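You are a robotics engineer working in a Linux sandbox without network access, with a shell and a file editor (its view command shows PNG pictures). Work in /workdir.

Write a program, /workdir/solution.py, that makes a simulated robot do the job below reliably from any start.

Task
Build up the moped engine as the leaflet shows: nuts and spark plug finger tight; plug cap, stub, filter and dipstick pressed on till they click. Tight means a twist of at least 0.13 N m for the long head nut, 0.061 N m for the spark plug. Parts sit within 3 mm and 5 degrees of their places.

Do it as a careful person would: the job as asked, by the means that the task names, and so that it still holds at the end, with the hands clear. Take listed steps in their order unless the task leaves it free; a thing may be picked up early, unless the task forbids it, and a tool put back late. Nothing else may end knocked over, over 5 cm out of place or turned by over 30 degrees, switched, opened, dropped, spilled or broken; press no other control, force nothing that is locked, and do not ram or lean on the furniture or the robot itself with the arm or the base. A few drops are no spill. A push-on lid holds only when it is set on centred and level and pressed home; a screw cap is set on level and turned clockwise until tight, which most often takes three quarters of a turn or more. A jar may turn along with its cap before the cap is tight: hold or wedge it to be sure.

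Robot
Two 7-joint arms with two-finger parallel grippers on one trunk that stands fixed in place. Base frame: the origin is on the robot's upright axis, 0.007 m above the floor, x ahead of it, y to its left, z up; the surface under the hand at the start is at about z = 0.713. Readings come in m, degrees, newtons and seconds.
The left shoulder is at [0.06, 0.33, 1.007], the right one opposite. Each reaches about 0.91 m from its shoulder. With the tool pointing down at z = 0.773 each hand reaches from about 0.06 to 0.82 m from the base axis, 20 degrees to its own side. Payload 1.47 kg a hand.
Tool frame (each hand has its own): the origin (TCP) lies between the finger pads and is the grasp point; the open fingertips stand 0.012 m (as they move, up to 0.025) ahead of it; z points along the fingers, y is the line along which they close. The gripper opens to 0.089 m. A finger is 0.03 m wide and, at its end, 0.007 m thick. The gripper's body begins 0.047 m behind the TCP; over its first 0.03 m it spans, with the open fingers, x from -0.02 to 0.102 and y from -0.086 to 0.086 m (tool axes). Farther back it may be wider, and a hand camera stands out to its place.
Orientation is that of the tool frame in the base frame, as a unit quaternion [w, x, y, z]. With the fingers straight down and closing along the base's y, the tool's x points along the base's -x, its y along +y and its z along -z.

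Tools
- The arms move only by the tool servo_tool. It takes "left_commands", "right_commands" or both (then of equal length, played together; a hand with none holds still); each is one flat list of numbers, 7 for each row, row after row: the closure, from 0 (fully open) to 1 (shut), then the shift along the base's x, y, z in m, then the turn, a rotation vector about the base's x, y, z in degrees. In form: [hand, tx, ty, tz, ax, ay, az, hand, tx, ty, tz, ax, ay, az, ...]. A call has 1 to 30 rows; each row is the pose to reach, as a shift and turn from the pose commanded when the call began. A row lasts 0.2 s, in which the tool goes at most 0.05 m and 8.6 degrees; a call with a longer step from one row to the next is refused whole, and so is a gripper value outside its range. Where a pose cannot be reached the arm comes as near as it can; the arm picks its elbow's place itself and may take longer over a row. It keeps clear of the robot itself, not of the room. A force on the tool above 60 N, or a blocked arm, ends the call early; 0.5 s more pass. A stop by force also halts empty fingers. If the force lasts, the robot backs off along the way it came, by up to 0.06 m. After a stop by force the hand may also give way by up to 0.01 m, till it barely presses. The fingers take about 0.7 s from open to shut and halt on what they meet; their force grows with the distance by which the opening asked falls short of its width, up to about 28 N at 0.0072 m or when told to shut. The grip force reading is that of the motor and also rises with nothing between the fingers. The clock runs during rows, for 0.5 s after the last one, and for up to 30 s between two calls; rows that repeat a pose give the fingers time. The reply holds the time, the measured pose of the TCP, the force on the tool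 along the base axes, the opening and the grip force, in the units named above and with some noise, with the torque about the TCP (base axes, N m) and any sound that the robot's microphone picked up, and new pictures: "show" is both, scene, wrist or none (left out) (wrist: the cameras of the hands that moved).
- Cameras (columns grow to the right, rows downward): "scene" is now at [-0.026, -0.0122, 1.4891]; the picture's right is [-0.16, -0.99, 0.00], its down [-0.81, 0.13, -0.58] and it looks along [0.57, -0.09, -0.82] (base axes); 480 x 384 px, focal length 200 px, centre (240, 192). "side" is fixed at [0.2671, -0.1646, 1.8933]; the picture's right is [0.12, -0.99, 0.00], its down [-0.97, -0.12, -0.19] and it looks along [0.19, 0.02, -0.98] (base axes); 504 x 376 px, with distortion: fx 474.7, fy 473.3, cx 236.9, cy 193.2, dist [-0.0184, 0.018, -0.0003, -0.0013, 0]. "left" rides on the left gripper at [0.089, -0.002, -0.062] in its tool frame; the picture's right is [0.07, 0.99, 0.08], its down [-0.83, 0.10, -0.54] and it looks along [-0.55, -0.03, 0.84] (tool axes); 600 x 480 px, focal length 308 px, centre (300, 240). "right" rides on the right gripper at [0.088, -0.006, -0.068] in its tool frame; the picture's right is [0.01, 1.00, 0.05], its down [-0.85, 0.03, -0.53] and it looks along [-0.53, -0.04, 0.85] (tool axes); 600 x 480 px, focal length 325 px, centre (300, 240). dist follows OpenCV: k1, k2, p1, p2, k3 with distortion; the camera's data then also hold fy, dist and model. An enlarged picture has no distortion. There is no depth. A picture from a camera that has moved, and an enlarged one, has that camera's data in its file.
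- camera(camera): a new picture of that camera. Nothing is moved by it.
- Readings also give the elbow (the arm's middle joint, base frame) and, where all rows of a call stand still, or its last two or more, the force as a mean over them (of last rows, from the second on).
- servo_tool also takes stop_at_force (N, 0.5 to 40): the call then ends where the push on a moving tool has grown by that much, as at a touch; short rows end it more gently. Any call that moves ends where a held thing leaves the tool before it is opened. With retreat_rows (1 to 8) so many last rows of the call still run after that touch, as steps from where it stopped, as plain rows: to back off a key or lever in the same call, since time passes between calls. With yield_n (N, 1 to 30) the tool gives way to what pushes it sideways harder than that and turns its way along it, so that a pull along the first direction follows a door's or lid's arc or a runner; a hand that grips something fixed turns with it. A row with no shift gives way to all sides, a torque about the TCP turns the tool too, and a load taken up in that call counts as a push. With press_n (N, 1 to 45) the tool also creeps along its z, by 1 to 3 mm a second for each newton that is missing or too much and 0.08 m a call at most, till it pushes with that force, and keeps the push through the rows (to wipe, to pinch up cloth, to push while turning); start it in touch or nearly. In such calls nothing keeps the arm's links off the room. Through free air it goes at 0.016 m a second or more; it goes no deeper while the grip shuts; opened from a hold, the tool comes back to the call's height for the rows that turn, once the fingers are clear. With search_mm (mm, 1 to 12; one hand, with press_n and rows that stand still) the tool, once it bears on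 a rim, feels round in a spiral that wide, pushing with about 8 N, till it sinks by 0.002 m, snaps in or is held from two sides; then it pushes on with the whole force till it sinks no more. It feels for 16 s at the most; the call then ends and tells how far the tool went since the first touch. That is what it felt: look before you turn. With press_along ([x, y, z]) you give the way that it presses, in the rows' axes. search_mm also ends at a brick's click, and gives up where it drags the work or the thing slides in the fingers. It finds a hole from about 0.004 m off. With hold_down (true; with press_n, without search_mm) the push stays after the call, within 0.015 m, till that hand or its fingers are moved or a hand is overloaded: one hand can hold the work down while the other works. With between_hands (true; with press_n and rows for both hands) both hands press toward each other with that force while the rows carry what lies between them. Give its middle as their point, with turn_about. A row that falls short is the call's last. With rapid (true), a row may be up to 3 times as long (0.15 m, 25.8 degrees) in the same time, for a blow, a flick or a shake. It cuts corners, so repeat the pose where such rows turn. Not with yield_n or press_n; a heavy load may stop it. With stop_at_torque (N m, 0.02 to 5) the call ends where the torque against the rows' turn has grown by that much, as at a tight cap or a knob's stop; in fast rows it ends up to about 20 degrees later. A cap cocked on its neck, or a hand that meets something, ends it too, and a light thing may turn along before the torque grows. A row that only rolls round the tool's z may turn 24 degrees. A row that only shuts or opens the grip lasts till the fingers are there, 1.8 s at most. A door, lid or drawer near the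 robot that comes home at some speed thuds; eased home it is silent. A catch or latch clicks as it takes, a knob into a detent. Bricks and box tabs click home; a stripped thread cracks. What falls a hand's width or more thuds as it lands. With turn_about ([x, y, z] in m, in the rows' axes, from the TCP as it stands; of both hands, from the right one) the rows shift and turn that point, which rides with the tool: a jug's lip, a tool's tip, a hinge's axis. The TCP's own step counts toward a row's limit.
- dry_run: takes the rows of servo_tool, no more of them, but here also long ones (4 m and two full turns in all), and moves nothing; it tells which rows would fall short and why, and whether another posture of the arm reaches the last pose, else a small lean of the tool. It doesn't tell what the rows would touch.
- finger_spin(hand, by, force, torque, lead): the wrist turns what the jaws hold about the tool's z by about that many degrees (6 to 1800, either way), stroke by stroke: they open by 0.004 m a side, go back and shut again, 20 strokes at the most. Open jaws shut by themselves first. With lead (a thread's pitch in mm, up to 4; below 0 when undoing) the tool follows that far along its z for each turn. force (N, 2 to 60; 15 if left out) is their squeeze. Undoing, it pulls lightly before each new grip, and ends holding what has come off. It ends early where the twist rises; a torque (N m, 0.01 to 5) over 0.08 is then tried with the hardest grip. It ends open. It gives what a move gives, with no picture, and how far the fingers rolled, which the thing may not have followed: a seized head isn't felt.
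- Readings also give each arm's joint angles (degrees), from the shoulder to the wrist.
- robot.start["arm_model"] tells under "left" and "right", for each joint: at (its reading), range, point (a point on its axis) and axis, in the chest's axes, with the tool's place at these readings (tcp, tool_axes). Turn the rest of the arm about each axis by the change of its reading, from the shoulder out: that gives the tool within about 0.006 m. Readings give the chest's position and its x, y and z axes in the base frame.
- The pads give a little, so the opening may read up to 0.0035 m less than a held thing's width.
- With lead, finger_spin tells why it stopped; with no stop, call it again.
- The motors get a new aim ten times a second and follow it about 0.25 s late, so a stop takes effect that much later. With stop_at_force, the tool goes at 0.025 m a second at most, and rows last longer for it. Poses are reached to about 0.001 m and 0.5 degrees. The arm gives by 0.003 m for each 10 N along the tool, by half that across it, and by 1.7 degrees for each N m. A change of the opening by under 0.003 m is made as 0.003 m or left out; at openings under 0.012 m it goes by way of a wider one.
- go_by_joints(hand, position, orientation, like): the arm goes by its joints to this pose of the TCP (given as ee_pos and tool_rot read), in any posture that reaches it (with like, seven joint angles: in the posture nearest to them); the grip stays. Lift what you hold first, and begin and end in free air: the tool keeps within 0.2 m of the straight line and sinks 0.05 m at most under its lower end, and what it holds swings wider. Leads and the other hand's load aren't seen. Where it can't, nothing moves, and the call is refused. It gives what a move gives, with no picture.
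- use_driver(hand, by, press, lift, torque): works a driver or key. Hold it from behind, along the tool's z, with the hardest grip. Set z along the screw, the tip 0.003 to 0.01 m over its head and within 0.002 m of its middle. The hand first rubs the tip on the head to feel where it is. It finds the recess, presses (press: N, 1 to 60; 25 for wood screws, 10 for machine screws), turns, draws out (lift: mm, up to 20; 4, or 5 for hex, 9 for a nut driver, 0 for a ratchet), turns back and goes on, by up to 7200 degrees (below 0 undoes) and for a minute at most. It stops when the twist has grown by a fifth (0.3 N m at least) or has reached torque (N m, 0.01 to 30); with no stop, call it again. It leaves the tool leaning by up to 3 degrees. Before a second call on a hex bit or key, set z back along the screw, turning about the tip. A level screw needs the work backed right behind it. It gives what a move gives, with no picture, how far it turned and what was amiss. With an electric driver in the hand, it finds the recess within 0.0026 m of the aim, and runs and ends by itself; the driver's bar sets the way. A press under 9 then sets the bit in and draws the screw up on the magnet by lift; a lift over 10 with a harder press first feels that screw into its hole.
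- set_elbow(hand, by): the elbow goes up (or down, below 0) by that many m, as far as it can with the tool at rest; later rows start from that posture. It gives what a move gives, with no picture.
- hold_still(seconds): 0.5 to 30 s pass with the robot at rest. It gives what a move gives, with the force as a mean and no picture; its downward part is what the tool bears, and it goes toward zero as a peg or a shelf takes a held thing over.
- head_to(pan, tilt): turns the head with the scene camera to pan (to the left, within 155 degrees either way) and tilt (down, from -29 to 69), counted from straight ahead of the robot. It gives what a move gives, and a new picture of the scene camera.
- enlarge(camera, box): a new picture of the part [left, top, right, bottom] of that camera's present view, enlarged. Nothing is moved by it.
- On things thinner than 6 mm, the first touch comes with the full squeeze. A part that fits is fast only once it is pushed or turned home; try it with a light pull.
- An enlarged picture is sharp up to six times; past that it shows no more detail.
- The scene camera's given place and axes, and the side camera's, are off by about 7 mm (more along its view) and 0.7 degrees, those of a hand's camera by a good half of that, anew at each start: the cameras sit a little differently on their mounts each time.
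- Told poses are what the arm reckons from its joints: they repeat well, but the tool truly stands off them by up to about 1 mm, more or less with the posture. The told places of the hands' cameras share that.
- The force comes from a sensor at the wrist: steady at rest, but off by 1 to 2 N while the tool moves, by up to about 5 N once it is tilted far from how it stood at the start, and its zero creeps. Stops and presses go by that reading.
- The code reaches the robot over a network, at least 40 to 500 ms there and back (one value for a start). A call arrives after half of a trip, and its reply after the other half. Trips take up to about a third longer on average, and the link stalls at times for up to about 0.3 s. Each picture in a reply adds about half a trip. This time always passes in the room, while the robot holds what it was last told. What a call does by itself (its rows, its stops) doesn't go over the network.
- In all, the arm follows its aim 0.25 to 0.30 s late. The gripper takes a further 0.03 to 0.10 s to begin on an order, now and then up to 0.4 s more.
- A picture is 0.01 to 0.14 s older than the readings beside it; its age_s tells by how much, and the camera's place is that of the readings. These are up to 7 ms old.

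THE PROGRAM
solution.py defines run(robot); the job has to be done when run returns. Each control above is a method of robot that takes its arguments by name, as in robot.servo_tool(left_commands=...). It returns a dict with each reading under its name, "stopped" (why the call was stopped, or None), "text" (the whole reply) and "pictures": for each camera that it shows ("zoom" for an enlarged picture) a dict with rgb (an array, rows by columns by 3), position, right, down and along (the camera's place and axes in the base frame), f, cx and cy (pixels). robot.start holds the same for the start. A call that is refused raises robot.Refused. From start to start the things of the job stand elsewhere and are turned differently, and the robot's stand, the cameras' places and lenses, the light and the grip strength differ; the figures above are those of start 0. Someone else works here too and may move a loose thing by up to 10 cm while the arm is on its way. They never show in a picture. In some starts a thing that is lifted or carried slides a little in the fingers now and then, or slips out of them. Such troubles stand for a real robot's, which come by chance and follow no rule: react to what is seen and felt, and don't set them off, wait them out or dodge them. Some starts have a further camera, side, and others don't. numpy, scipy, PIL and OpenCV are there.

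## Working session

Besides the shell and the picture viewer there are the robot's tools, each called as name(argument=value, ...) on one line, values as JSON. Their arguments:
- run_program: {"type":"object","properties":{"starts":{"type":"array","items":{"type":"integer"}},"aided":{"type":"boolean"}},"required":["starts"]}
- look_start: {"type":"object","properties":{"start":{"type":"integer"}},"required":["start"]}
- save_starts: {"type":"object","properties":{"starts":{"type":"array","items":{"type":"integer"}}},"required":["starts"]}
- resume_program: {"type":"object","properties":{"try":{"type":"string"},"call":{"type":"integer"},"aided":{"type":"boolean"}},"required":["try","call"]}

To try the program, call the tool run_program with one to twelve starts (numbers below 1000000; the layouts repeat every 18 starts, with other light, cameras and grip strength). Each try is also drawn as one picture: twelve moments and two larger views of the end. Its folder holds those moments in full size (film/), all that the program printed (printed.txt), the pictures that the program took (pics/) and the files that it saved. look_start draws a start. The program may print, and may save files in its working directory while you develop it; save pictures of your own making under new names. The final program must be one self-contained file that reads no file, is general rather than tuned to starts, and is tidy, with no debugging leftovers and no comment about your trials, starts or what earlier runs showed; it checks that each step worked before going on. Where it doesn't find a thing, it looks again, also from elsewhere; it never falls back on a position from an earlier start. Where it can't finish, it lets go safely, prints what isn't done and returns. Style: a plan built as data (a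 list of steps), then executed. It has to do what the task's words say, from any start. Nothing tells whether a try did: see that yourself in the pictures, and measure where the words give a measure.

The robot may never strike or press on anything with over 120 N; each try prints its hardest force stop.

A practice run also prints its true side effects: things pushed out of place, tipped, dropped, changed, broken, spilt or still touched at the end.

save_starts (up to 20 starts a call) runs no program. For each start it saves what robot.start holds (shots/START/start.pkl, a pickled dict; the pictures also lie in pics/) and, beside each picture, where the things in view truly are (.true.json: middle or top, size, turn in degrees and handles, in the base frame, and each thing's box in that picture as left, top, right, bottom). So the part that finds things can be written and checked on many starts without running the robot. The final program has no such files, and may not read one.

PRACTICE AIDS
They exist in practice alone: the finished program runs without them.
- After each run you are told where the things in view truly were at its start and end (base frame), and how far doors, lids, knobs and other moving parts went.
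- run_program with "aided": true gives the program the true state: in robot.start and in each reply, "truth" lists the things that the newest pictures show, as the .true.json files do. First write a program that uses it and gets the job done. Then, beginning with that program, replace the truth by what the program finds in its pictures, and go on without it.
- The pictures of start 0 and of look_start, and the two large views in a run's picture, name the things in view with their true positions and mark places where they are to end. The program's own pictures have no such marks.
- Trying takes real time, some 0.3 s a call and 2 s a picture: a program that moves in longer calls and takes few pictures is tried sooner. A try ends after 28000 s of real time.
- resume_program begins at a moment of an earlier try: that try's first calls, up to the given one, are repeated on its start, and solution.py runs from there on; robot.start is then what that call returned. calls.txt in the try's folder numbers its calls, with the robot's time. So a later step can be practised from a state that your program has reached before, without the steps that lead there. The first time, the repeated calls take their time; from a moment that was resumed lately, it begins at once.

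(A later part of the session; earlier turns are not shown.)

```bash
cd /workdir && cat src/90_job.py
```

```text
# ---------------------------------------------------------------- doing the job

# The depth of a hold that pinches a gasket up from the table, with the corners of leaning fingers.
PINCH = 0.25


def hand_pose(yaw, lean):
    """Fingers down, then leaning with the camera on the upper side if the lean is positive."""
    return turn(Z, yaw) @ turn(Y, lean) @ DOWN


def grasp_pose(lean, width, depth):
    """The tool pose with the origin amid the pads, whose lowest corner is then that far below it."""
    slope, side = np.tan(np.radians(abs(lean))) + 1e-9, np.copysign(1, lean)
    chord = -depth * slope, min(depth / slope, 2 * HALF_FINGER * np.hypot(1, slope) - depth * slope)
    corner = side * np.mean(chord), 0, -depth
    return shift(corner) @ hand_pose(0, lean) @ shift(side * HALF_FINGER, 0, -fingertip(width))


def awkwardness(grasp, part, place):
    """Grows as the hand leans, both where it takes the part and where it puts it."""
    return (angle((place @ inv(part.pose) @ grasp)[:3, 2], -Z) ** 2 + angle(grasp[:3, 2], -Z) ** 2 / 2) / 80 ** 2


def pick_way(grasp):
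    return [grasp @ shift(-by * Z) for by in (0.06, 0.025, 0.003)] + [raised(grasp, 0.004)]


class Job:
    def __init__(self, robot):
        self.robot, self.bench = robot, Bench()
        self.arms = right, left = [Arm(robot, self.bench, name) for name in ("right", "left")]
        right.other, left.other = left, right
        self.last, self.setbacks, self.rest, self.searched = right, 0, None, []

    def easiest(self, costs):
        """The index of the least cost. After a setback it is a fairly low one, so that the next try differs."""
        costs = costs + min(0.15 * self.setbacks, 0.5) * CHANCE.random(np.shape(costs))
        if not np.isfinite(costs).any():
            raise Trouble("there is no room for a hand")
        return np.unravel_index(costs.argmin(), costs.shape)

    def turn_to(self, arm):
        arm.other.park()
        self.last = arm
        return arm

    def go(self, ways, gap, but=(), extra=0):
        """Takes a hand, so far open, to the start of the easiest of the ways. Returns its arm and the way's number."""
        which, k = self.easiest([arm.costs(ways, gap, but) + extra for arm in self.arms])
        arm = self.turn_to(self.arms[which])
        arm.travel(*ways[k])
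        arm.set_gap(gap)
        return arm, k

    # ---- finding the parts

    def overview(self):
        picture = self.robot.head_to(pan=(0, 10, -10)[self.setbacks % 3], tilt=52)["pictures"]["scene"]
        return View(picture, told_pose(picture))

    def sweep(self, arm):
        """Views of the table from all round that arm's side; after a setback, from somewhat different places."""
        views, scatter = [], CHANCE.normal(0, (0.03, 0.03, 0, 15, 3), np.shape(SURVEY))
        self.turn_to(arm).set_gap(FULL_GAP)
        for x, y, z, yaw, lean in SURVEY + scatter * (self.setbacks > 0):
            options = [[shift(x, arm.side * (y - by), z) @ hand_pose(arm.side * yaw, lean)] for by in (0, 0.07, 0.14)]
            costs = arm.costs(options, FULL_GAP) + (0, 0.1, 0.2)
            if np.isfinite(costs.min()):
                arm.travel(*options[costs.argmin()])
                views.append(arm.look())
        arm.park()
        return views

    def sweep_all(self):
        return [view for arm in self.arms for view in self.sweep(arm)]

    def feel_engine(self):
        """How much higher than it was seen the crankcase's top is felt to be."""
        spot = apply(self.bench.engine.pose, np.multiply((*BARE_CASE, CASE_TOP), self.bench.size)) + fingertip(0) * Z
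        ways = [[shift(spot + by * Z) @ hand_pose(yaw, 0) for by in (0.05, 0.009)] for yaw in range(0, 360, 30)]
        arm, k = self.go(ways, 0)
        arm.move(ways[k][1])
        touched = arm.feel(raised(ways[k][1], -0.018), 3, 0.004)
        error = arm.tool[2, 3] - spot[2]
        print("  felt engine", round(error / MM, 1))  #D
        arm.move(ways[k][0])
        if not touched:
            raise Trouble("the engine is not where it seemed to be")
        return error

    def survey(self):
        """Finds the table, the engine and the kit, and trues up the hand cameras on the way."""
        bench, spots = self.bench, []
        bench.find_table(self.overview())
        bench.keep_above(220)
        for arm in self.arms:
            arm.park()
        overview = self.overview()
        bench.find_table(overview)
        sweeps = {arm: self.sweep(arm) for arm in self.arms}
        for arm, own in sweeps.items():
            correction, seen = calibrate(own)
            arm.adjust(own, correction)
            spots += list(seen)
        views = sum(sweeps.values(), [])
        bench.find_engine(views, np.array(spots))
        bench.find_leaflet(overview, views)
        bench.keep_above(75)
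        bench.lift(self.feel_engine())
        for arm, own in sweeps.items():
            print("  camera off", round(bench.height_error(own) / MM, 1))  #D
            arm.adjust(own, shift(bench.height_error(own) * Z))
            arm.ground = np.median([bench.ground(view) for view in own], 0)
        bench.find_table(overview, views)
        bench.find_kit(views)

    def view_of(self, part):
        """Takes a hand to where its camera sees the part from close by."""
        poses = [shift(part.middle) @ hand_pose(yaw, lean) @ shift(-0.02, 0, -distance)
                 for distance in (0.13, 0.22) for lean in (20, 0, 40) for yaw in range(0, 360, 30)]
        return self.view_from(poses, np.repeat([0, 0.1, 0.1, 0.2, 0.3, 0.3], 12), part)

    def view_from(self, poses, costs, part):
        """A view of the part from the easiest of the tool poses from which nothing hides it."""
        hidden = np.array([self.bench.hidden_share(part, apply(T, self.last.eye)) for T in poses])
        arm = self.go([[T] for T in poses], 0.06, extra=costs + 3 * hidden)[0]
        return arm.look(part.middle + grid(*[part.shape.radius + 0.01] * 2))

    def inspect(self, part, in_doubt):
        """Looks at a part from close by, from two sides if in doubt, and corrects its pose. Tells how well it fits."""
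        bench, kind, views, level = self.bench, part.kind, [self.view_of(part)], part.bottom - self.bench.height
        rests = [resting(part.shape, part.pose, level)]
        fit = bench.recognise(kind, part.middle, views, rests, 8 * MM, bench.fixtures, (3, 3, 0, 0, 0, 8))
        note("locate", part, fit, views)  #D
        if in_doubt or fit.score < 0.55:
            beside = [self.last.tool @ shift(by * Y) for by in (-0.08, 0.08, -0.04, 0.04)]
            views.append(self.view_from(beside, (0, 0, 0.5, 0.5), part))
            levels = np.unique(np.maximum(level + np.arange(-10, 11, 5) * MM, 0))
            rests += [resting(part.shape, turned, z) for turned in attitudes(kind) for z in levels]
            reach = max(15 * MM, part.shape.radius / 2)
            fit = bench.recognise(kind, part.middle, views, rests, reach, bench.fixtures, (3, 3, 2, 4, 4, 8))
            if 0.2 < fit.score < 0.65:
                fit = ranked([fit, bench.leaning(kind, fit.pose, views)])[0]
            note("again", part, fit, views)  #D
            print("  lies", round(angle(fit.pose[:3, 2], Z), 1), round((Thing(part.shape, fit.pose).bottom - bench.height) / MM, 1))  #D
        part.pose = fit.pose
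        if part.tilt < max(2.5, np.degrees(1.2 * MM / part.shape.radius)):
            part.pose = shift(part.middle) @ turn(Z, heading(part.pose[:, 0])) @ shift(-part.shape.middle)
        support = bench.tops([part.middle])[0, 2]
        if -8 * MM < part.bottom - bench.height < 2 * MM:
            part.pose = raised(part.pose, bench.height - part.bottom)
        elif abs(part.bottom - support) < 2 * MM:
            part.pose = raised(part.pose, support - part.bottom)
        return fit.score

    def look_round(self, arm):
        """Whole views from above where the hand is."""
        views, place = [], np.r_[arm.tool[:2, 3], self.bench.height]
        for lean in (35, 10, -5):
            options = [[shift(place) @ hand_pose(yaw, lean) @ shift(-0.3 * Z)] for yaw in range(0, 360, 30)]
            with suppress(Trouble):
                views.append(self.go(options, FULL_GAP)[0].look())
        return views

    def leads(self, kind):
        """What may be a loose part of that kind: one that is known, then what views from near and far suggest."""
        def promise(fit):
            return fit.score * 0.6 ** sum(norm(fit.pose[:3, 3] - place) < 0.015 for place in self.searched)

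        bench = self.bench
        yield from [part for part in bench.all_of(kind) if part not in bench.mounted][:1]
        for look in (lambda: self.look_round(self.last), self.sweep_all):
            views, trusted = look(), bench.fixtures if self.setbacks % 3 == 2 else bench.things()
            fits = bench.find(kind, views, 2, trusted) if views else []
            if self.setbacks > 1:
                fits += bench.find_on_tops(kind, views, trusted)
            print("  leads", [(round(f.score, 2), f.pose[:3, 3].round(3)) for f in fits[:3]])  #D
            for fit in sorted((fit for fit in fits if fit.score > 0.2), key=promise, reverse=True)[:3]:
                self.searched.append(fit.pose[:3, 3])
                bench.parts.append(Thing(bench.shape(kind), fit.pose, kind))
                yield bench.parts[-1]

    def locate(self, kind):
        """A loose part of that kind, just seen from close by."""
        for part in self.leads(kind):
            try:
                score = self.inspect(part, self.setbacks or self.searched)
                if 0.35 < score < 0.58:
                    score = self.inspect(part, True)
            finally:
                self.bench.parts.remove(part)
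            if score > 0.56 - 0.012 * self.setbacks:
                self.bench.confirm(part)
                return part
        raise Trouble(f"no {kind.name} is to be seen")

    # ---- taking and putting

    def seat(self, step):
        return self.bench.engine.pose @ shift(np.multiply(step.seat, self.bench.size))

    def height(self, part, step):
        """How far the part is above its seat, in mm of the nominal size."""
        return (part.pose - self.seat(step))[2, 3] / self.bench.size

    def seat_way(self, step, tool):
        """The way to a tool pose that holds the part in its seat; it begins where the camera sees past the part."""
        size = self.bench.size
        clear, loose = (step.mouth - step.seat[2]) * size, step.loose * size
        away = unit(np.maximum(tool[:3, :3] @ (-0.85, 0, -0.53), (-1, -1, 0)))
        way = [raised(tool, by) for by in (clear + 0.025, clear, (clear + loose) / 2, loose)]
        return [shift(0.075 * away) @ way[0], *way] if step.hold.width > 50 else way

    def grasps(self, part, hold):
        """Families of tool poses that grip the part where it rests; those of one family hold it alike."""
        size, frame, stands = self.bench.size, np.eye(4), part.tilt < 25
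        floor = self.bench.height if stands and not self.setbacks else part.bottom
        if stands:
            frame, families = pose(part.pose[:3, :3]), [range(0, 360, part.kind.period or 15)]
        else:
            families = heading(part.pose[:, 2 if part.tilt < 150 else 0]) + np.array([[0], [180]])
        least, most = hold.lean if hold.depth == PINCH else 0, hold.lean if stands else 90
        leans = [lean for lean in (0, 10, 20, 30, 42, 54, -10, -20, -30) if least <= abs(lean) <= most]
        for z, lean in itertools.product(hold.heights, leans):
            point = apply(part.pose, z * size * Z)
            point[2] = max(point[2], part.top - JAW_DEPTH)
            depth = hold.depth * size if part.is_flat else min(hold.depth * size, point[2] - floor - 0.5 * MM)
            grasps = [shift(x * size * X) @ grasp_pose(lean, hold.width * size, depth) for x in hold.offsets]
            if not stands and lean > 25 and point[2] > floor + 13 * MM:
                grasps.append(hand_pose(0, lean) @ shift((4 * MM - fingertip(hold.width * size)) * Z))
            for yaws, grasp in itertools.product(families, grasps):
                yield [shift(point) @ frame @ turn(Z, yaw + hold.skew) @ grasp for yaw in yaws]

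    def choose(self, part, hold, places, way, lean_cost):
        """The easiest way to take the part to one of the places: its cost, the arm, the grasp and the place."""
        width, families = hold.width * self.bench.size, np.array(list(self.grasps(part, hold)))
        grasps, options = families.reshape(-1, 4, 4), [(np.finfo(float).max, None, None, None)]
        for arm in self.arms:
            picks = arm.costs([pick_way(grasp) for grasp in grasps], width + OPENING, [part])
            picks[self.bench.crowding(carried(grasps, arm.hand(width)), [part]).max(1) > 1.35] = np.inf
            picks[[(part.distance(hand[:, :3]) < hand[:, 3] - 2 * MM).any()
                   for hand in carried(grasps, arm.hand(width + OPENING))]] = np.inf
            for family, pick in zip(families, picks.reshape(len(families), -1)):
                if np.isfinite(pick.min()):
                    grasp = family[self.easiest(pick)[0]]
                    put = arm.costs([way(tool) for tool in places @ inv(part.pose) @ grasp], width + OPENING, [part])
                    cost = lean_cost * awkwardness(grasp, part, places[0]) + pick.min() + put.min()
                    options.append((cost, arm, grasp, places[put.argmin()]))
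        return options[self.easiest([option[0] for option in options])[0]]

    def shut_on(self, arm, part, grasp, hold):
        """Takes the fingers the last bit down, feeling for the ground if they end close to it, and shuts them."""
        width = hold.width * self.bench.size
        reach = (fingertip(width + OPENING) - fingertip(width)) * grasp[2, 2]
        is_low = -0.5 * MM < Thing(finger_shape(width), grasp).bottom - part.bottom < MM or hold.depth == PINCH
        if arm.feel(raised(grasp, -reach - 3 * MM if is_low else 0), 3, 0.008):
            if hold.depth == PINCH:
                return arm.pinch(width - SQUEEZE)
            arm.move(raised(arm.tool, reach + 0.5 * MM))
        arm.set_gap(0 if hold.skew else width - SQUEEZE)

    def sight_part(self, arm, part):
        """Corrects the pose of the part that the hand is over, unless something hides it. Returns the correction."""
        view, screens = arm.look(part.middle + grid(*[part.shape.radius + 0.005] * 2)), self.bench.fixtures
        fit = search(part.shape, [part.pose], grid(4 * MM, 0.5 * MM), [view], 0.5 * MM, screens, 200)[0]
        fit = refine(part.shape, fit.pose, [view], (2, 2, 0.2, 0, 0, 5), 1.5 * MM, screens)
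        note("hover", part, fit, [view])  #D
        if fit.score > 0.38 - 0.06 * min(self.setbacks, 3):
            correction, part.pose = fit.pose @ inv(part.pose), fit.pose
            return correction
        if self.bench.hidden_share(part, view.eye) > 0.5:
            return np.eye(4)
        raise Trouble(f"the {part.kind.name} has been moved")
< truncated lines 275-366 >
...ide in (1, -1)}, key=abs)
            rests = [turn(Y, tilt) for tilt in tilts]
            if part.is_squat and part.tilt < 110:
                rests.insert(1, turn(np.cross(part.pose[:3, 2], Z), part.tilt - 45) @ part.pose)
        choices = [self.handy_places(part, step, seats) if angle(rest[2, :3], part.pose[2, :3]) < 8
                   else self.bench.free_places(part, rest)[:36] for rest in rests]
        for places, hold in itertools.product(choices, (step.hold, *self.makeshift_holds(part, step.hold))):
            cost, arm, grasp, _ = self.choose(part, hold, places, pick_way, 0.6)
            if arm:
                print("  aside", round(angle(places[0][:3, 2], Z)), hold.skew, round(cost, 2), arm.name, round(angle(grasp[:3, 2], -Z)))  #D
                self.pick(arm, part, grasp, hold)
                return self.put_down(arm, places)
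        if part.bottom > self.bench.height + 8 * MM:
            raise Trouble(f"there is no room to grip the {part.kind.name}")
        self.drag(part)

    def drag(self, part):
        """Drags a part out of a tight spot, with the shut fingers on its top."""
        for arm in self.arms:
            arm.set_gap(0)
        over = part.top - self.bench.height + 4 * MM
        options = list(itertools.product(zip(*self.bench.lanes(part)), range(0, 360, 30), (0, -25, 25)))
        ways = [raised(lane @ turn(Z, yaw) @ grasp_pose(lean, 0, 0.1 * MM), over) for (lane, _), yaw, lean in options]
        arm, k = self.go([[raised(way[0], 0.05), *way] for way in ways], 0, [part],
                         [cost + abs(lean) / 50 for (_, cost), _, lean in options])
        pull = ways[k][1] @ inv(ways[k][0])
        print("  drag", options[k][1:], (pull[:2, 3] / MM).round())  #D
        arm.feel(raised(ways[k][0], -over - 2 * MM), speed=0.012)
        arm.check(arm.straight(pull @ arm.aim, 0.03, press_n=5, press_along=[0, 0, -1]))
        part.pose = pull @ part.pose
        arm.move(raised(arm.tool, 0.05))

    def insert(self, arm, step, turned):
        """Brings the held part over its seat, feels it onto what guides it, slides it down and lets go."""
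        bench, part = self.bench, arm.held
        clear, bench.clicked = step.mouth - step.seat[2], False

        def tool(height=0):
            return raised(self.seat(step) @ turned @ inv(arm.grip), height * bench.size)

        def report(tag):  #D
            print("  " + tag, ((part.pose - self.seat(step))[:3, 3] / bench.size).round(1))  #D
        def lower():
            heights = np.arange(step.loose, -4, -0.5)
            hand = np.r_[arm.hand(arm.gap), arm.hand(arm.gap + OPENING)]
            free = bench.crowding(carried(np.array([tool(h) for h in heights]), hand), [part]).max(1) < 0.85
            lowest = heights[max(np.cumprod(free).sum() - 1, 0)]
            arm.move(tool(clear + 20))
            touched = arm.feel(tool(clear + 3)) or arm.feel(tool(lowest), speed=0.012)
            touched = touched or self.height(part, step) > lowest + 1
            report(f"low {lowest} felt")  #D
            if self.measure_grip(arm) and self.height(part, step) > clear - 15:
                return False
            if touched and clear - 4 < self.height(part, step) < clear + 3.5:
                arm.bear_down(8, 2, search_mm=3)
                report("searched")  #D
            elif touched and step.loose < self.height(part, step) < clear:
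                arm.bear_down(step.hold.push, 10, yield_n=2)
                report("pushed")  #D
            astray = norm((part.pose - self.seat(step))[:2, 3])
            return self.height(part, step) < clear - 3 and astray < 4 * MM

        arm.travel(*self.seat_way(step, tool()))
        for attempt in range(4):
            self.measure_grip(arm)
            bench.sight_engine(arm.look(apply(self.seat(step), grid(0.05, 0.05) + clear * bench.size * Z)), arm.name)
            with suppress(Slipped):
                if not lower():
                    arm.move(raised(arm.tool, (clear + 20 - self.height(part, step)) * bench.size))
                    arm.move(self.seat_way(step, tool())[0])
                    continue
            arm.release()
            part.pose = arm.tool @ arm.grip
            arm.move(raised(arm.tool, (clear + 30 - self.height(part, step)) * bench.size))
            return
        raise Trouble(f"the {part.kind.name} does not go on")

    def bring(self, step):
        """Finds the part and leaves it on what guides it to its seat."""
        turns = np.array([turn(Z, by) for by in range(0, 360, 180 if step.kind.period == 180 else 15)])
        seats = self.seat(step) @ turns
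        for tolerable in (0.6 if step.hold.width < 50 and self.setbacks % 3 == 2 else 1.3, 2, 3, 3, 3):
            part = self.locate(step.kind)
            for hold in self.holds(part, step.hold):
                cost, arm, grasp, seat = self.choose(part, hold, seats, lambda tool: self.seat_way(step, tool), 1.5)
                print("  plan", hold.skew, arm and (round(cost, 2), arm.name, round(angle(grasp[:3, 2], -Z)), round(angle(grasp[:3, 2], -part.pose[:3, 2])), (apply(inv(part.pose) @ grasp, 0.015 * Z) / MM).round()))  #D
                if cost < tolerable and not (is_casting(part.kind) and part.tilt > 25):
                    self.pick(arm, part, grasp, hold)
                    self.insert(arm, step, inv(self.seat(step)) @ seat)
                    return part
            if part.is_flat:
                self.drag(part)
            else:
                self.set_aside(part, step, seats)
        raise Trouble(f"the {step.kind.name} cannot be taken to its seat")

    # ---- fastening

    def find_on_seat(self, arm, part, step):
        """Sees where on the way down to its seat the part is."""
        bench = self.bench
        view = arm.look(apply(self.seat(step), part.shape.middle + grid(0.05, 0.05) + step.loose / 3 * bench.size * Z))
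        bench.sight_engine(view, arm.name)
        seat, screens = self.seat(step), bench.fixtures
        poses = [seat @ turn(Z, by) for by in (range(0, 60, 6) if part.kind.period == 60 else [0])]
        heights = np.arange(-4, step.mouth - step.seat[2], 0.5)[:, None, None] * bench.size * Z
        offsets = heights + grid(1.2 * MM, 0.4 * MM, [unit(np.cross(seat[:3, 3] - view.eye, Z))])
        fit = search(part.shape, poses, offsets.reshape(-1, 3), [view], 0.6 * MM, screens, 200)[0]
        fit = refine(part.shape, fit.pose, [view], (0.1, 0.1, 2, 0.5, 0.5, 3), 1.5 * MM, screens)
        if part.kind is WASHER:
            fit = bench.by_colour(part.kind, fit, [view], screens)
        note("after", Thing(part.shape, seat, part.kind), fit, [view], screens=screens)  #D
        if fit.score < 0.27:
            raise Trouble(f"the {part.kind.name} is not on its seat")
        part.pose = fit.pose

    def come_over(self, part, step, height, gap, leans=(0, 15, -15, 30), depth=0.1):
        """Takes a hand over the part. Returns its arm, and the pose with the fingertips that deep past that height."""
        size, options = self.bench.size, list(itertools.product(range(0, 360, 30), leans, (0.035, 0.012)))
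        clear = max(step.mouth - step.seat[2], part.shape.corners[:, 2].max() / size) * size - height * size

        def tool(yaw, lean, by=0):
            tips = raised(self.seat(step), (self.height(part, step) + height) * size + by)
            return tips @ turn(Z, yaw) @ grasp_pose(lean, gap, depth * size)

        ways = [[tool(yaw, lean, by) for by in (clear + room, 0.004)] for yaw, lean, room in options]
        arm, k = self.go(ways, gap, [part], [abs(lean) / 20 - 20 * room for _, lean, room in options])
        self.find_on_seat(arm, part, step)
        return arm, tool(*options[k][:2])

    def slide(self, part, step):
        """Pushes a gasket down the studs with the edges of both fingers, which are level if there is room."""
        size, gaps = self.bench.size, np.tile(step.fasten.gaps, 4) * self.bench.size

        def way(k):
            lean, past_middle = (90, 14 * MM) if k < 4 else (78, 2 * MM)
            down = (self.seat(step) @ shift(1.5 * size * Z) @ hand_pose(90 * k, lean)
                    @ shift(HALF_FINGER, 0, past_middle - fingertip(gaps[k])))
            return [raised(down, 0.055) @ shift(-0.06 * Z), *(raised(down, by) for by in (0.055, 0.025, 0.002))]

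        arm, k = self.go([way(k) for k in range(8)], 0.066, [part], np.repeat([0, 1], 4))
        self.bench.sight_engine(arm.look(), arm.name)
        home = not arm.feel(way(k)[1])
        if home:
            self.bench.sight_engine(arm.look(), arm.name)
            arm.set_gap(gaps[k])
            home = arm.shove(raised(way(k)[-1], -0.002))
            arm.feel(raised(arm.tool, 0.008), 20)
            arm.set_gap(0.066)
            arm.move(way(k)[1])
        arm.move(way(k)[0])
        if not home:
            raise Trouble(f"the {part.kind.name} sticks")

    def push(self, part, step):
        arm, tool = self.come_over(part, step, step.fasten.height, step.fasten.gap * self.bench.size)
        above = arm.tool
        home = arm.shove(raised(tool, -self.height(part, step) * self.bench.size))
        arm.move(above)
        if not home:
            raise Trouble(f"the {part.kind.name} sticks")

    def screw(self, part, step):
        gap = step.hold.width * self.bench.size + OPENING
        arm, tool = self.come_over(part, step, step.fasten.height, gap, leans=[0])
        above = arm.tool
        arm.move(raised(tool, 0.025))
        stopped = "in the way" if arm.feel(tool) else ""
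        for _ in range(4):
            stopped = stopped or arm.call("finger_spin", hand=arm.name, by=1800, lead=step.fasten.pitch,
                                          torque=step.fasten.torque)
        print("  spun", ((arm.tool - tool)[:3, 3] / MM).round(1))  #D
        arm.set_gap(gap)
        arm.move(raised(arm.tool, (above - arm.tool)[2, 3]))
        if "torque asked for" not in stopped:
            raise Trouble(f"the {part.kind.name} is not tight")

    def press(self, part, step):
        """Presses a part home. If it makes no click, it is tried with a pull and then pressed once more."""
        if not self.clicks_home(part, step, FULL_PUSH):
            fast = self.holds_fast(part, step)
            if not self.clicks_home(part, step, FULL_PUSH + 8) and not fast:
                raise Trouble(f"the {part.kind.name} has not clicked")

    def clicks_home(self, part, step, most):
        """Pushes on a part's top, with up to that force, and tells whether it has been heard to click."""
        arm, tool = self.come_over(part, step, step.fasten.height, 0)
        above = arm.tool
        arm.move(raised(tool, 8 * MM))
        arm.feel(raised(tool, -10 * MM), speed=0.008)
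        print("  touched", ((arm.tool - tool)[:3, 3] / MM).round(1), round(angle(tool[:3, 2], -Z)))  #D
        arm.push_till_click(most)
        arm.move(raised(arm.tool, (above - arm.tool)[2, 3]))
        return self.bench.clicked

    def holds_fast(self, part, step):
        """Tries a part with a pull, and sets it straight if it comes along."""
        width = step.hold.width * self.bench.size
        arm, tool = self.come_over(part, step, step.hold.heights[0], width + OPENING, depth=step.hold.depth)
        above = arm.tool
        arm.feel(tool)
        arm.set_gap(width - SQUEEZE)
        arm.straight(raised(tool, 6 * MM), 0.005)
        fast = (arm.tool - tool)[2, 3] < 2 * MM
        print("  pulled", fast, ((arm.tool - tool)[:3, 3] / MM).round(1))  #D
        arm.straight(tool, 0.01)
        arm.set_gap(width + OPENING)
        arm.move(above)
        return fast

    def finish(self, part, step):
        """Fastens the part and makes sure that it is home. What will not slide is left for the next part to push."""
        fasten = {Slide: self.slide, Push: self.push, Screw: self.screw, Press: self.press}.get(type(step.fasten))
        for tries_left in (3, 2, 1, 0):
            left_to_next = fasten == self.slide and not tries_left
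            try:
                if fasten and not left_to_next:
                    fasten(part, step)
                elif tries_left < 3:
                    self.view_of(part)
                self.find_on_seat(self.last, part, step)
                tolerance = 4.2 - 0.5 * tries_left if fasten == self.screw else 6
                if abs(self.height(part, step)) > tolerance and not left_to_next:
                    raise Trouble(f"the {part.kind.name} is not home")
                part.pose = shift(self.seat(step)[:3, 3]) @ turn(Z, heading(part.pose[:, 0]))
                return self.bench.mounted.append(part)
            except Trouble as trouble:
                if not tries_left:
                    raise
                self.setback(trouble)

    # ---- the steps

    def setback(self, trouble):
        """Counts a trouble, and takes an empty hand off what it may touch."""
        print(f"Setback: {trouble}.")
        self.setbacks += 1
        arm = self.last
        if not arm.held and self.bench.crowding(carried(arm.tool[None], arm.hand(arm.gap))).max() > 0:
            with suppress(Trouble):
                arm.set_gap(arm.gap + 4 * MM)
                arm.straight(raised(arm.tool, 0.06), 0.025)

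    def let_go(self):
        """Sets down what a hand may hold: on the bare table if it gets there, else on what is below it."""
        for arm in self.arms:
            if arm.held:
                with suppress(Trouble):
                    self.put_down(arm, self.bench.free_places(arm.held, self.rest))
            if arm.held:
                with suppress(Trouble):
                    above = arm.tool
                    arm.feel(raised(above, self.bench.height - arm.held.bottom))
                    arm.release()
                    arm.move(above)

    def fit(self, step):
        """Does a step. As setbacks add up, what was felt is forgotten and what was seen is looked for anew."""
        if self.setbacks % 4 == 0:
            self.bench.unexplored = []
        elif self.setbacks % 4 == 2:
            self.bench.find_kit(self.sweep_all())
        self.finish(self.bring(step), step)

    def persist(self, action, *arguments):
        """Tries an action till it works or has met too many setbacks."""
        self.setbacks, self.searched = 0, []
        while True:
            try:
                return action(*arguments)
            except Trouble as trouble:
                self.setback(trouble)
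                self.let_go()
                if self.setbacks >= 14:
                    raise


def run(robot):
    job, steps = Job(robot), list(PLAN)
    try:
        job.persist(job.survey)
        while steps:
            job.persist(job.fit, steps[0])
            steps.pop(0)
        print("The engine is built up.")
    except Trouble as trouble:
        print(f"Stopped: {trouble}. Not done: {', '.join(step.kind.name for step in steps)}.")
    for arm in (job.last, job.last.other):
        with suppress(Trouble):
            arm.park()
```

```bash
cd /workdir && sed -n 272,370p src/90_job.py; cat src/40_parts.py
```

```text
        if self.bench.hidden_share(part, view.eye) > 0.5:
            return np.eye(4)
        raise Trouble(f"the {part.kind.name} has been moved")

    def pick(self, arm, part, grasp, hold):
        bench, width = self.bench, hold.width * self.bench.size
        self.turn_to(arm).set_gap(width + OPENING)
        arm.travel(*pick_way(grasp))
        grasp = self.sight_part(arm, part) @ grasp
        arm.move(grasp @ shift(-0.03 * Z))
        if arm.feel(raised(grasp, 3 * MM)):
            tips = [(0, side * (width / 2 + OPENING), fingertip(width)) for side in (-1, 1)]
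            bench.keep_off(apply(grasp, tips), part.top)
        else:
            self.shut_on(arm, part, grasp, hold)
            print("  gripped", round(arm.gap / bench.size, 1), ((arm.tool - grasp)[:3, 3] / MM).round(1))  #D
            if (3 * MM if hold.skew and not part.is_flat else width - 4 * MM) < arm.gap < width + 4 * MM:
                self.rest = part.pose
                arm.take(part)
                arm.grip[1, 3] -= apply(arm.grip, hold.heights[0] * bench.size * Z)[1]
                on_engine = part.bottom > bench.height + 0.05
                if not arm.feel(raised(arm.tool, 0.03 + on_engine * max(bench.engine.top - part.bottom, 0)), 20):
                    return
            arm.held = None
            arm.set_gap(width + OPENING)
        arm.move(grasp @ shift(-0.06 * Z))
        raise Trouble(f"the fingers did not get the {part.kind.name}")

    def measure_grip(self, arm):
        """Sees how the part sits in the fingers, and tells whether it has slid."""
        part, axes = arm.held, arm.tool[:3, :3]
        view = arm.look(part.middle + grid(*[0.7 * part.shape.radius + 5 * MM] * 2, (X, Y, Z)))
        screens, pads = self.bench.fixtures, apply(arm.tool, (fingertip(arm.gap) - 5 * MM) * Z)

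        def fit_within(tilts, reach):
            poses = [about(pads, turn(axes[:, 1], by)) @ part.pose for by in tilts]
            rough = search(part.shape, poses, grid(reach, 0.8 * MM, axes.T[::2]), [view], 0.4 * MM, screens, 200)[0]
            return refine(part.shape, rough.pose, [view], (1, 0.3, 1, 1, 3, 1), 1.5 * MM, screens, axes)

        fits = [fit_within([0], 0), fit_within([0], 4 * MM), fit_within(range(-21, 22, 3), 10 * MM)]
        fit = fits[np.argmax([fit.score - doubt for fit, doubt in zip(fits, (0, 0.03, 0.07))])]
        note("grip", part, fit, [view], arm.tool)  #D
        if fit.score < 0.35:
            return False
        moved = norm(apply(fit.pose - part.pose, part.shape.corners), axis=1).max()
        arm.grip, part.pose = inv(arm.tool) @ fit.pose, fit.pose
        return moved > 2.5 * MM

    def put_down(self, arm, places):
        """Sets the held part down at the easiest of the places."""
        part = arm.held
        self.measure_grip(arm)
        ways = [pick_way(raised(place, by) @ inv(arm.grip)) for by in (2 * MM, 10 * MM) for place in places]
        k, = self.easiest(arm.costs(ways, arm.gap + OPENING, [part]) + np.repeat([0, 1], len(places)))
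        place = places[k % len(places)]
        arm.travel(raised(ways[k][-1], 0.04), ways[k][-1])
        self.measure_grip(arm)
        arm.feel(raised(place, -5 * MM) @ inv(arm.grip), speed=0.015)
        arm.release()
        part.pose = place
        arm.move(pick_way(arm.tool)[0])

    def holds(self, part, hold):
        """The holds that will do to put the part on, the best first: a gasket may be held anywhere round its edge."""
        yield hold
        if part.is_flat:
            for depth, lean in ((3.5, hold.lean), (PINCH, 42), (PINCH, 30)):
                hold = hold._replace(offsets=(0, -13, 13, -22, 22), depth=depth, lean=lean)
                yield hold
                yield hold._replace(width=np.ptp(part.shape.corners[:, 0]) / self.bench.size, skew=90)

    def makeshift_holds(self, part, hold):
        """Holds at the part's middle, from all sides, that will do to get it out of a corner."""
        for skew in (0, 90, 30, -30, 60, -60):
            hold = hold._replace(heights=[part.shape.middle[2] / self.bench.size], lean=55, skew=skew)
            closing = next(self.grasps(part, hold))[0][:3, 1]
            width = np.ptp(apply(part.pose, part.shape.corners) @ closing)
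            if width + OPENING < FULL_GAP:
                yield hold._replace(width=width / self.bench.size)

    def handy_places(self, part, step, seats):
        """Bare places on the table from which the part, resting as it does, is easy to take to its seat."""
        gap, places = step.hold.width * self.bench.size + OPENING, self.bench.free_places(part, part.pose)
        grasps = [family[0] for family in self.grasps(part, step.hold)]
        handy = inv(part.pose) @ min(grasps, key=lambda grasp: awkwardness(grasp, part, seats[0]))
        onward = np.min([arm.costs([pick_way(T) for T in places @ handy], gap, [part])
                         + arm.costs([self.seat_way(step, T) for T in seats @ handy], gap, [part]).min()
                         for arm in self.arms], 0)
        return places[np.argsort(onward)[:12]]

    def set_aside(self, part, step, seats):
        """Moves a part that lies awkwardly to a handier place; one that has tumbled is turned toward upright."""
        rests = [part.pose]
        if part.tilt > step.hold.lean + 45:
            tilts = sorted({side * tilt for tilt, _ in part.kind.rests for side in (1, -1)}, key=abs)
            rests = [turn(Y, tilt) for tilt in tilts]
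            if part.is_squat and part.tilt < 110:
                rests.insert(1, turn(np.cross(part.pose[:3, 2], Z), part.tilt - 45) @ part.pose)
        choices = [self.handy_places(part, step, seats) if angle(rest[2, :3], part.pose[2, :3]) < 8
# ---------------------------------------------------------------- the kit (mm, at its nominal size)

STUDS = [(-24, -22), (24, 22), (-24, 22), (24, -22)]
STUD_TOP, DECK, CASE_TOP = 207.5, 100, 90
INTAKE, BARE_CASE, OIL_HOLE = (86, 0), (113, 0), (140, 0)
PEGS, PEG_TOP, RIB_TOP = [(0, -69), (0, -23), (0, 23), (0, 69)], 16, 15.6
BARREL_FINS = [block(96, 60, z, z + 2.6, 11.6) for z in np.arange(13.4, 63, 6.7)]
HEAD_FINS = [block(2.3, w, 7, 32, at=(s * x, 0)) for s in (-1, 1) for x, w in ((36.5, 55), (41.5, 51), (46.5, 45.4))]


def holes(bore, radius, z):
    """The mouths of a bore and of the holes for the studs; those at a part's foot face down."""
    return [mouth[::1 if z else -1] for mouth in (disc(bore, z, 48), *(disc(radius, z, at=stud) for stud in STUDS))]


ENGINE = dict(
    solids=[block(235, 140, 0, 4, at=(57.5, 0)), block(122, 65.3, 89, CASE_TOP, at=(95, 0)),
            block(68.4, 61.5, 85, 99), lathe((17.8, DECK), (17.8, 142.4), (17.2, 143.4)),
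            *(lathe((2.7, DECK), (2.7, 192), (3, 192), (3, 206), (2, STUD_TOP), sides=16, at=s) for s in STUDS)],
    bulk=[block(202, 63, 4, 89, at=(61, 0)),
          apply(shift(0, 0, 50) @ turn(X, 90), lathe((38, -52), (38, 53), (33, 58)))],
    marks=[disc(11.9, CASE_TOP, at=INTAKE), disc(4.3, CASE_TOP, at=OIL_HOLE),
           *(disc(4.9, 6, 16, (x, y)) for x in (-48, 163) for y in (-58, 58))])

# hue: None for bare metal; period: the turn (degrees) after which it looks alike, 0 if it is round;
# ring: radius and height of the round edge that gives it away when it stands; face: those of a circle of its hue;
# rests: the ways it may be found, as its tilt and the height of what it rests on.
Kind = namedtuple("Kind", "name hue period ring face rests drawing")

BASE_GASKET = Kind("base gasket", 175, 180, (20, 1.5), (24, 1.5), [(0, RIB_TOP), (0, 0), (0, 7)], dict(
    solids=[block(68.1, 58.1, 0, 1.5, 5.3)], marks=holes(20, 4, 1.5)))
HEAD_GASKET = Kind("copper head gasket", 43, 180, (20, 1.5), (24, 1.5), [(0, RIB_TOP), (0, 0), (0, 7)], dict(
    solids=[block(64.1, 58.1, 0, 1.5, 5.3)], marks=holes(20, 4, 1.5)))
BARREL = Kind("cylinder barrel", None, 180, (19.6, 66), (25, 66), [(0, 0), (90, 0), (180, 0)], dict(
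    solids=[block(96.2, 60.1, 61, 62.9, 11.6)], bulk=[block(62, 60, 0, 66, 5.4), block(95, 59.5, 10, 61, 12)],
    marks=[*holes(19.6, 3.9, 66), slab(62.2, 60.1, 66, 5.4)], tipped=dict(
        solids=[block(67.5, 60, 0, 8, 5.4), *BARREL_FINS, block(62, 60, 63, 66, 5.4)], bulk=[lathe((24, 6), (24, 63))],
        marks=[*holes(19.6, 3.9, 66), *holes(19.6, 3.9, 0)], tipped=dict(
            solids=[block(67.5, 60, 0, 8, 5.4), BARREL_FINS[0]], bulk=[block(95, 59.5, 16, 63, 12)],
            marks=holes(19.6, 3.9, 0)))))
HEAD = Kind("cylinder head", None, 180, (7, 22), (14, 22), [(0, 0), (90, 0), (180, 0)], dict(
    solids=HEAD_FINS, bulk=[block(66, 60, 0, 22, 6), block(95.4, 60, 2, 5, 10)],
    marks=[*holes(7.1, 3.9, 22), slab(66.1, 60.1, 22, 6), slab(95.6, 60.1, 5, 10)], tipped=dict(
        solids=[block(95.6, 60, 0, 6, 10), block(66, 60, 11.5, 14, 6), block(66, 60, 19, 22, 6), *HEAD_FINS],
        bulk=[lathe((20, 6), (20, 19))], marks=[*holes(7.1, 3.9, 22), *holes(7.1, 3.9, 0)])))
WASHER = Kind("washer", 62, 0, (7.65, 4), (6, 4), [(0, 0), (0, 5), (0, PEG_TOP), (90, 0)], dict(
    solids=[lathe((7.65, 0), (7.65, 4))], marks=[disc(4.1, 4)]))
NUT = Kind("head nut", None, 60, (6.8, 22), (2, 13), [(90, 0), (0, 0), (90, 5)], dict(
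    solids=[lathe((7.5, 0), (7.5, 22.1), sides=6), lathe((6.3, 21.5), (5.75, 24.6), (3.3, 26.5))],
    marks=[disc(3.3, 0)[::-1]]))
PLUG = Kind("spark plug", None, 0, (6, 59), (2, 42), [(95, 0), (0, 0), (0, 6)], dict(
    solids=[lathe((5.6, 0), (6.5, 1), (6.5, 13), (9.5, 13), (9.5, 16)), lathe((6, 24), (6, 59), (2.7, 59), (2.7, 66))],
    bulk=[lathe((10, 16), (10, 24))]))
CAP = Kind("plug cap", 24, 0, (7, 43), (4, 22), [(90, 0), (0, 0), (180, 0)], dict(
    solids=[lathe((10.2, 0), (10.2, 29.8), (7.5, 34), (7.5, 41.8), (6, 44))], marks=[disc(8, 0)[::-1]]))
DIPSTICK = Kind("dipstick", 238, 0, (10, 48), (4, 40), [(90, 0), (0, 6), (180, 0)], dict(
    solids=[lathe((2.4, 0), (3.45, 2), (3.45, 18.6), (4.75, 21.9), (4.75, 30), (10.6, 30), (10.6, 47.2), (9, 49))]))
STUB = Kind("intake stub", None, 0, (6.9, 29), (14, 19), [(0, 0), (0, 6), (40, 0), (134, 0), (90, 0), (180, 0)], dict(
    solids=[lathe((7, 0), (11.9, 4.9), (11.9, 9.6), (18, 9.6), (18, 19.4), (9.9, 19.4), (9.9, 25), (8.8, 29))],
    marks=[disc(6.9, 29)]))
FILTER = Kind("air filter", None, 0, (21.9, 46), (10, 46), [(0, 0), (90, 0), (180, 0)], dict(
    solids=[lathe((14, 0), (14, 15.4), (21.9, 15.4), (21.9, 46))]))

DRILLED_BLOCK = Kind("drilled block", 47, 180, None, (10, 17), [(0, 0), (90, 0)], dict(solids=[block(40, 115, 0, 17)]))
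CUBE = Kind("wooden cube", 47, 90, None, (13, 36), [(0, 0)], dict(solids=[block(35.5, 35.5, 0, 35.5)]))
PEG_BOARD = Kind("peg board", 47, 180, None, (10, 5), [(0, 0)], dict(
    solids=[block(32, 180, 0, 5)], bulk=[lathe((5, 5), (5, PEG_TOP), sides=12, at=peg) for peg in PEGS],
    marks=[disc(7.65, PEG_TOP + 4, at=peg) for peg in PEGS]))
GASKET_REST = Kind("gasket rest", 47, 180, None, (12, 6), [(0, 0)], dict(
    solids=[block(40, 193, 0, 6), *(block(32, 8, 6, RIB_TOP, at=(0, y)) for y in (-80, -27, 27, 80))]))

# What is on the bench, and how many of each; the plainer to see, the earlier it is looked for.
KIT = [(BARREL, 1), (BASE_GASKET, 1), (HEAD_GASKET, 1), (GASKET_REST, 1), (HEAD, 1), (FILTER, 1), (PEG_BOARD, 1),
       (WASHER, 4), (DRILLED_BLOCK, 1), (CUBE, 1), (CAP, 1), (DIPSTICK, 1), (PLUG, 1), (STUB, 1), (NUT, 4)]

LEAFLET = dict(solids=[apply(turn(Y, 25), block(3, 420, 0, 310))], bulk=[block(190, 420, 0, 3, at=(95, 0))])
TABLE = dict(bulk=[block(700, 1200, -30, 0)], marks=[slab(700, 1200, 0)])
WALLS = dict(bulk=[block(3000, 1000, -1000, 2000, at=(0, 1095)), block(1000, 3000, -1000, 2000, at=(845, 0))])
STAND = dict(bulk=[block(400, 960, 0, 745, at=(-40, 0)), lathe((35, 0), (35, 1550), at=(-60, 0)),
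                   *(lathe((62, 700), (62, 900), at=(60, y)) for y in (-330, 330))])


class Thing:
    """Something in the room: its shape and where it was last seen. A part has a kind, too."""

    def __init__(self, shape, at, kind=None):
        self.shape, self.pose, self.kind = shape, at, kind

    @property
    def middle(self):
        return apply(self.pose, self.shape.middle)

    @property
    def top(self):
        return apply(self.pose, self.shape.corners)[:, 2].max()

    @property
    def bottom(self):
        return apply(self.pose, self.shape.corners)[:, 2].min()

    @property
    def tilt(self):
        return angle(self.pose[:3, 2], Z)

    @property
    def is_flat(self):
        return self.shape.middle[2] < MM

    @property
    def is_squat(self):
        """Whether it falls onto its base when it is let go half way over."""
        return self.shape.middle[2] < 0.6 * self.shape.corners[:, 1].max()

    @property
    def is_rack(self):
        return self.kind and not self.kind.ring

    def distance(self, points):
        return self.shape.distance(apply(inv(self.pose), points))

    def lies_in(self, other):
        """Whether its upper end is within the other thing, so that they cannot both be there."""
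        height = self.shape.corners[:, 2].max()
        return other.distance(apply(self.pose, [0.85 * height * Z]))[0] < min(height / 2, 2 * MM)

    def hides(self, points, eye, margin):
        back = inv(self.pose)
        return self.shape.hides(apply(back, points), apply(back, eye), margin)


def is_casting(kind):
    return kind is BARREL or kind is HEAD


def attitudes(kind, *tilts):
    """The ways that such a thing may rest, at these tilts or at any: a casting may lie on its side or its end."""
    return [turn(Y, tilt) @ turn(Z, spin) for tilt in tilts or sorted({tilt for tilt, _ in kind.rests})
            for spin in ((90, 0) if tilt == 90 and is_casting(kind) else (0,))]


def resting(shape, turned, level=0):
    """The pose of a shape that rests, so turned, at that level with its middle over the origin."""
    T = pose(turned[:3, :3]) @ shift(-shape.middle)
    return raised(T, level - Thing(shape, T).bottom)
```

```bash
cd /workdir && cat dev/sv.py dev/off.py; ls runs/058_start133 | head -20; ls runs/058_start133/pics | sed -n '1,400p' | tr '\n' ' '
```

```text
"""survey views and bench of a run"""
exec(open('/workdir/dev/off.py').read())
import json
KINDS={k.name:k for k in globals().values() if isinstance(k,Kind)}
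TRUE={'base gasket':'base gasket','cylinder barrel':'finned cylinder barrel','copper head gasket':'copper head gasket','cylinder head':'cylinder head','washer':'thick washer','head nut':'long head nut','spark plug':'spark plug','plug cap':'spark plug cap','intake stub':'intake stub','air filter':'air filter','dipstick':'oil dipstick','drilled block':'drilled wooden block','wooden cube':'dipstick block','peg board':'washer peg board','gasket rest':'gasket rest'}
def pic(f):
    d=json.load(open(f)); d['rgb']=cv2.imread(f[:-5]+'.png')[...,::-1].copy(); return d
def run_views(run,job,files):
    V=[]
    for f in files:
        a=job.arms['left' in os.path.basename(f)]; p=pic(f)
        V.append(View(p,told_pose(p)@a.fix,[Thing(finger_shape(FULL_GAP),told_pose(p)@inv(a.mount))]))
    return V
def survey_of(run):
    job=off_job(run,0); F=sorted(glob.glob(f'/workdir/runs/{run}/pics/*.json'),key=lambda f:int(os.path.basename(f).split('_')[0]))
    F=F[:min(k for k,f in enumerate(F) if 'zoom' in f)]
    return job,run_views(run,job,[f for f in F if ('left' in f or 'right' in f) and '/000_' not in f])
def truth_of(run):
    s=int(run.split('start')[1])%18+18
    return pickle.load(open('/workdir/data/truths.pkl','rb'))[s]
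RUNS=[r.split('/')[-2] for r in sorted(glob.glob('/workdir/runs/0*/state_0.pkl')) if r.split('/')[-2]>'025']
def load_note(f):
    d=pickle.load(open(f,'rb')); d['V']=[View(v,v['camera'],[Thing(finger_shape(round(v['gap'],4)),v['tool'])]) for v in d['views']]; return d
def arm_of(job,v): return min(job.arms,key=lambda a:norm(v.screens[0].pose@a.mount@a.fix-v.camera))
"""offline job from a saved state"""
import glob,pickle,sys,time,os
exec(''.join(open(f).read() for f in sorted(glob.glob('/workdir/src/*.py'))))
os.chdir('/workdir/tmp'); STATE=None
exec(open('/workdir/dev/harness.py').read()); del print
def off_job(run,k,right=None,left=None):
    st=pickle.load(open(f'/workdir/runs/{run}/state_{k}.pkl','rb'))
    class R:
        class Refused(Exception): pass
        def hold_still(s,seconds):
            d={}
            for h in('left','right'):
                d.update({h+'_joint angles':[3,-53,0,126.5,0,106.5,3],h+'_wrist_force':[0,0,0],h+'_torque':[0,0,0],h+'_finger_gap':.066,h+'_tool_rot':[0,1,0,0],h+'_ee_pos':[.24,.32 if h=='left' else -.32,1.15]})
            return d
    job=load_state(R(),st); DEV['job']=job
    for a,j in zip(job.arms,(right,left)):
        def swing(goal,a=a):
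            a.joints=np.array(goal,float); a.aim=a.tool=a.chain.forward(a.joints[None])[0][0]; a.trail.append(a.joints.round())
        a.swing=swing; a.trail=[]
        if j is not None: a.swing(j)
    return job
calls.txt
film
film.png
pics
printed.txt
solution.py
000_left.json 000_left.png 000_right.json 000_right.png 000_scene.json 000_scene.png 000_side.json 000_side.png 001_scene.json 001_scene.png 005_scene.json 005_scene.png 010_right.json 010_right.png 014_right.json 014_right.png 016_right.json 016_right.png 019_right.json 019_right.png 021_right.json 021_right.png 024_right.json 024_right.png 027_right.json 027_right.png 029_right.json 029_right.png 037_left.json 037_left.png 041_left.json 041_left.png 043_left.json 043_left.png 046_left.json 046_left.png 048_left.json 048_left.png 051_left.json 051_left.png 054_left.json 054_left.png 056_left.json 056_left.png 070_zoom.json 070_zoom.png 073_zoom.json 073_zoom.png 083_zoom.json 083_zoom.png 084_zoom.json 084_zoom.png 089_zoom.json 089_zoom.png 097_left.json 097_left.png 100_left.json 100_left.png 109_zoom.json 109_zoom.png 115_zoom.json 115_zoom.png 119_zoom.json 119_zoom.png 128_zoom.json 128_zoom.png 129_zoom.json 129_zoom.png 134_zoom.json 134_zoom.png 141_zoom.json 141_zoom.png 146_zoom.json 146_zoom.png 150_zoom.json 150_zoom.png 154_zoom.json 154_zoom.png 162_zoom.json 162_zoom.png 163_zoom.json 163_zoom.png 168_zoom.json 168_zoom.png 173_zoom.json 173_zoom.png 178_zoom.json 178_zoom.png 182_zoom.json 182_zoom.png 186_zoom.json 186_zoom.png 194_zoom.json 194_zoom.png 195_zoom.json 195_zoom.png 200_zoom.json 200_zoom.png 207_zoom.json 207_zoom.png 211_zoom.json 211_zoom.png 215_zoom.json 215_zoom.png 219_zoom.json 219_zoom.png 227_zoom.json 227_zoom.png 228_zoom.json 228_zoom.png 233_zoom.json 233_zoom.png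 236_zoom.json 236_zoom.png 240_zoom.json 240_zoom.png 243_zoom.json 243_zoom.png 252_zoom.json 252_zoom.png 253_zoom.json 253_zoom.png 257_zoom.json 257_zoom.png 260_zoom.json 260_zoom.png 264_zoom.json 264_zoom.png 267_zoom.json 267_zoom.png 276_zoom.json 276_zoom.png 277_zoom.json 277_zoom.png 281_zoom.json 281_zoom.png 284_zoom.json 284_zoom.png 289_zoom.json 289_zoom.png 292_zoom.json 292_zoom.png 300_zoom.json 300_zoom.png 301_zoom.json 301_zoom.png 305_zoom.json 305_zoom.png 309_zoom.json 309_zoom.png 313_zoom.json 313_zoom.png 316_zoom.json 316_zoom.png 326_zoom.json 326_zoom.png 327_zoom.json 327_zoom.png 331_zoom.json 331_zoom.png 337_zoom.json 337_zoom.png 348_zoom.json 348_zoom.png 352_zoom.json 352_zoom.png 358_zoom.json 358_zoom.png 364_zoom.json 364_zoom.png 366_zoom.json 366_zoom.png 373_zoom.json 373_zoom.png 378_zoom.json 378_zoom.png 387_zoom.json 387_zoom.png 388_zoom.json 388_zoom.png 392_zoom.json 392_zoom.png 395_zoom.json 395_zoom.png 396_zoom.json 396_zoom.png 401_zoom.json 401_zoom.png 407_zoom.json 407_zoom.png 417_zoom.json 417_zoom.png 420_zoom.json 420_zoom.png 423_zoom.json 423_zoom.png 433_zoom.json 433_zoom.png 434_zoom.json 434_zoom.png 438_zoom.json 438_zoom.png 444_zoom.json 444_zoom.png 454_zoom.json 454_zoom.png 458_zoom.json 458_zoom.png 462_zoom.json 462_zoom.png 472_zoom.json 472_zoom.png 473_zoom.json 473_zoom.png 477_zoom.json 477_zoom.png 483_zoom.json 483_zoom.png 493_zoom.json 493_zoom.png 497_zoom.json 497_zoom.png 500_zoom.json 500_zoom.png 509_zoom.json 509_zoom.png 510_zoom.json 510_zoom.png 514_zoom.json 514_zoom.png 520_zoom.json 520_zoom.png 528_zoom.json 528_zoom.png 532_zoom.json 532_zoom.png 538_zoom.json 538_zoom.png 544_zoom.json 544_zoom.png 547_zoom.json 547_zoom.png 554_zoom.json 554_zoom.png 557_zoom.json 557_zoom.png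 565_zoom.json 565_zoom.png 566_zoom.json 566_zoom.png 570_zoom.json 570_zoom.png 576_zoom.json 576_zoom.png 586_zoom.json 586_zoom.png 590_zoom.json 590_zoom.png 593_zoom.json 593_zoom.png 602_zoom.json 602_zoom.png 603_zoom.json 603_zoom.png 607_zoom.json 607_zoom.png 612_zoom.json 612_zoom.png 617_zoom.json 617_zoom.png 621_zoom.json 621_zoom.png 624_zoom.json 624_zoom.png 630_zoom.json 630_zoom.png 632_zoom.json 632_zoom.png 638_zoom.json 638_zoom.png 641_zoom.json 641_zoom.png 644_zoom.json 644_zoom.png 647_zoom.json 647_zoom.png 651_zoom.json 651_zoom.png 662_right.json 662_right.png 665_right.json 665_right.png 667_right.json 667_right.png 669_right.json 669_right.png 671_right.json 671_right.png 673_right.json 673_right.png 675_right.json 675_right.png 677_right.json 677_right.png 681_left.json 681_left.png 683_left.json 683_left.png 685_left.json 685_left.png 687_left.json 687_left.png 689_left.json 689_left.png 691_left.json 691_left.png 693_left.json 693_left.png 695_left.json 695_left.png 701_zoom.json 701_zoom.png 704_zoom.json 704_zoom.png 707_zoom.json 707_zoom.png 713_zoom.json 713_zoom.png 715_zoom.json 715_zoom.png 721_zoom.json 721_zoom.png 724_zoom.json 724_zoom.png 727_zoom.json 727_zoom.png 735_zoom.json 735_zoom.png 736_zoom.json 736_zoom.png 740_zoom.json 740_zoom.png 746_zoom.json 746_zoom.png 752_zoom.json 752_zoom.png 755_zoom.json 755_zoom.png 758_zoom.json 758_zoom.png 767_zoom.json 767_zoom.png 768_zoom.json 768_zoom.png 772_zoom.json 772_zoom.png 778_zoom.json 778_zoom.png 789_zoom.json 789_zoom.png 
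```

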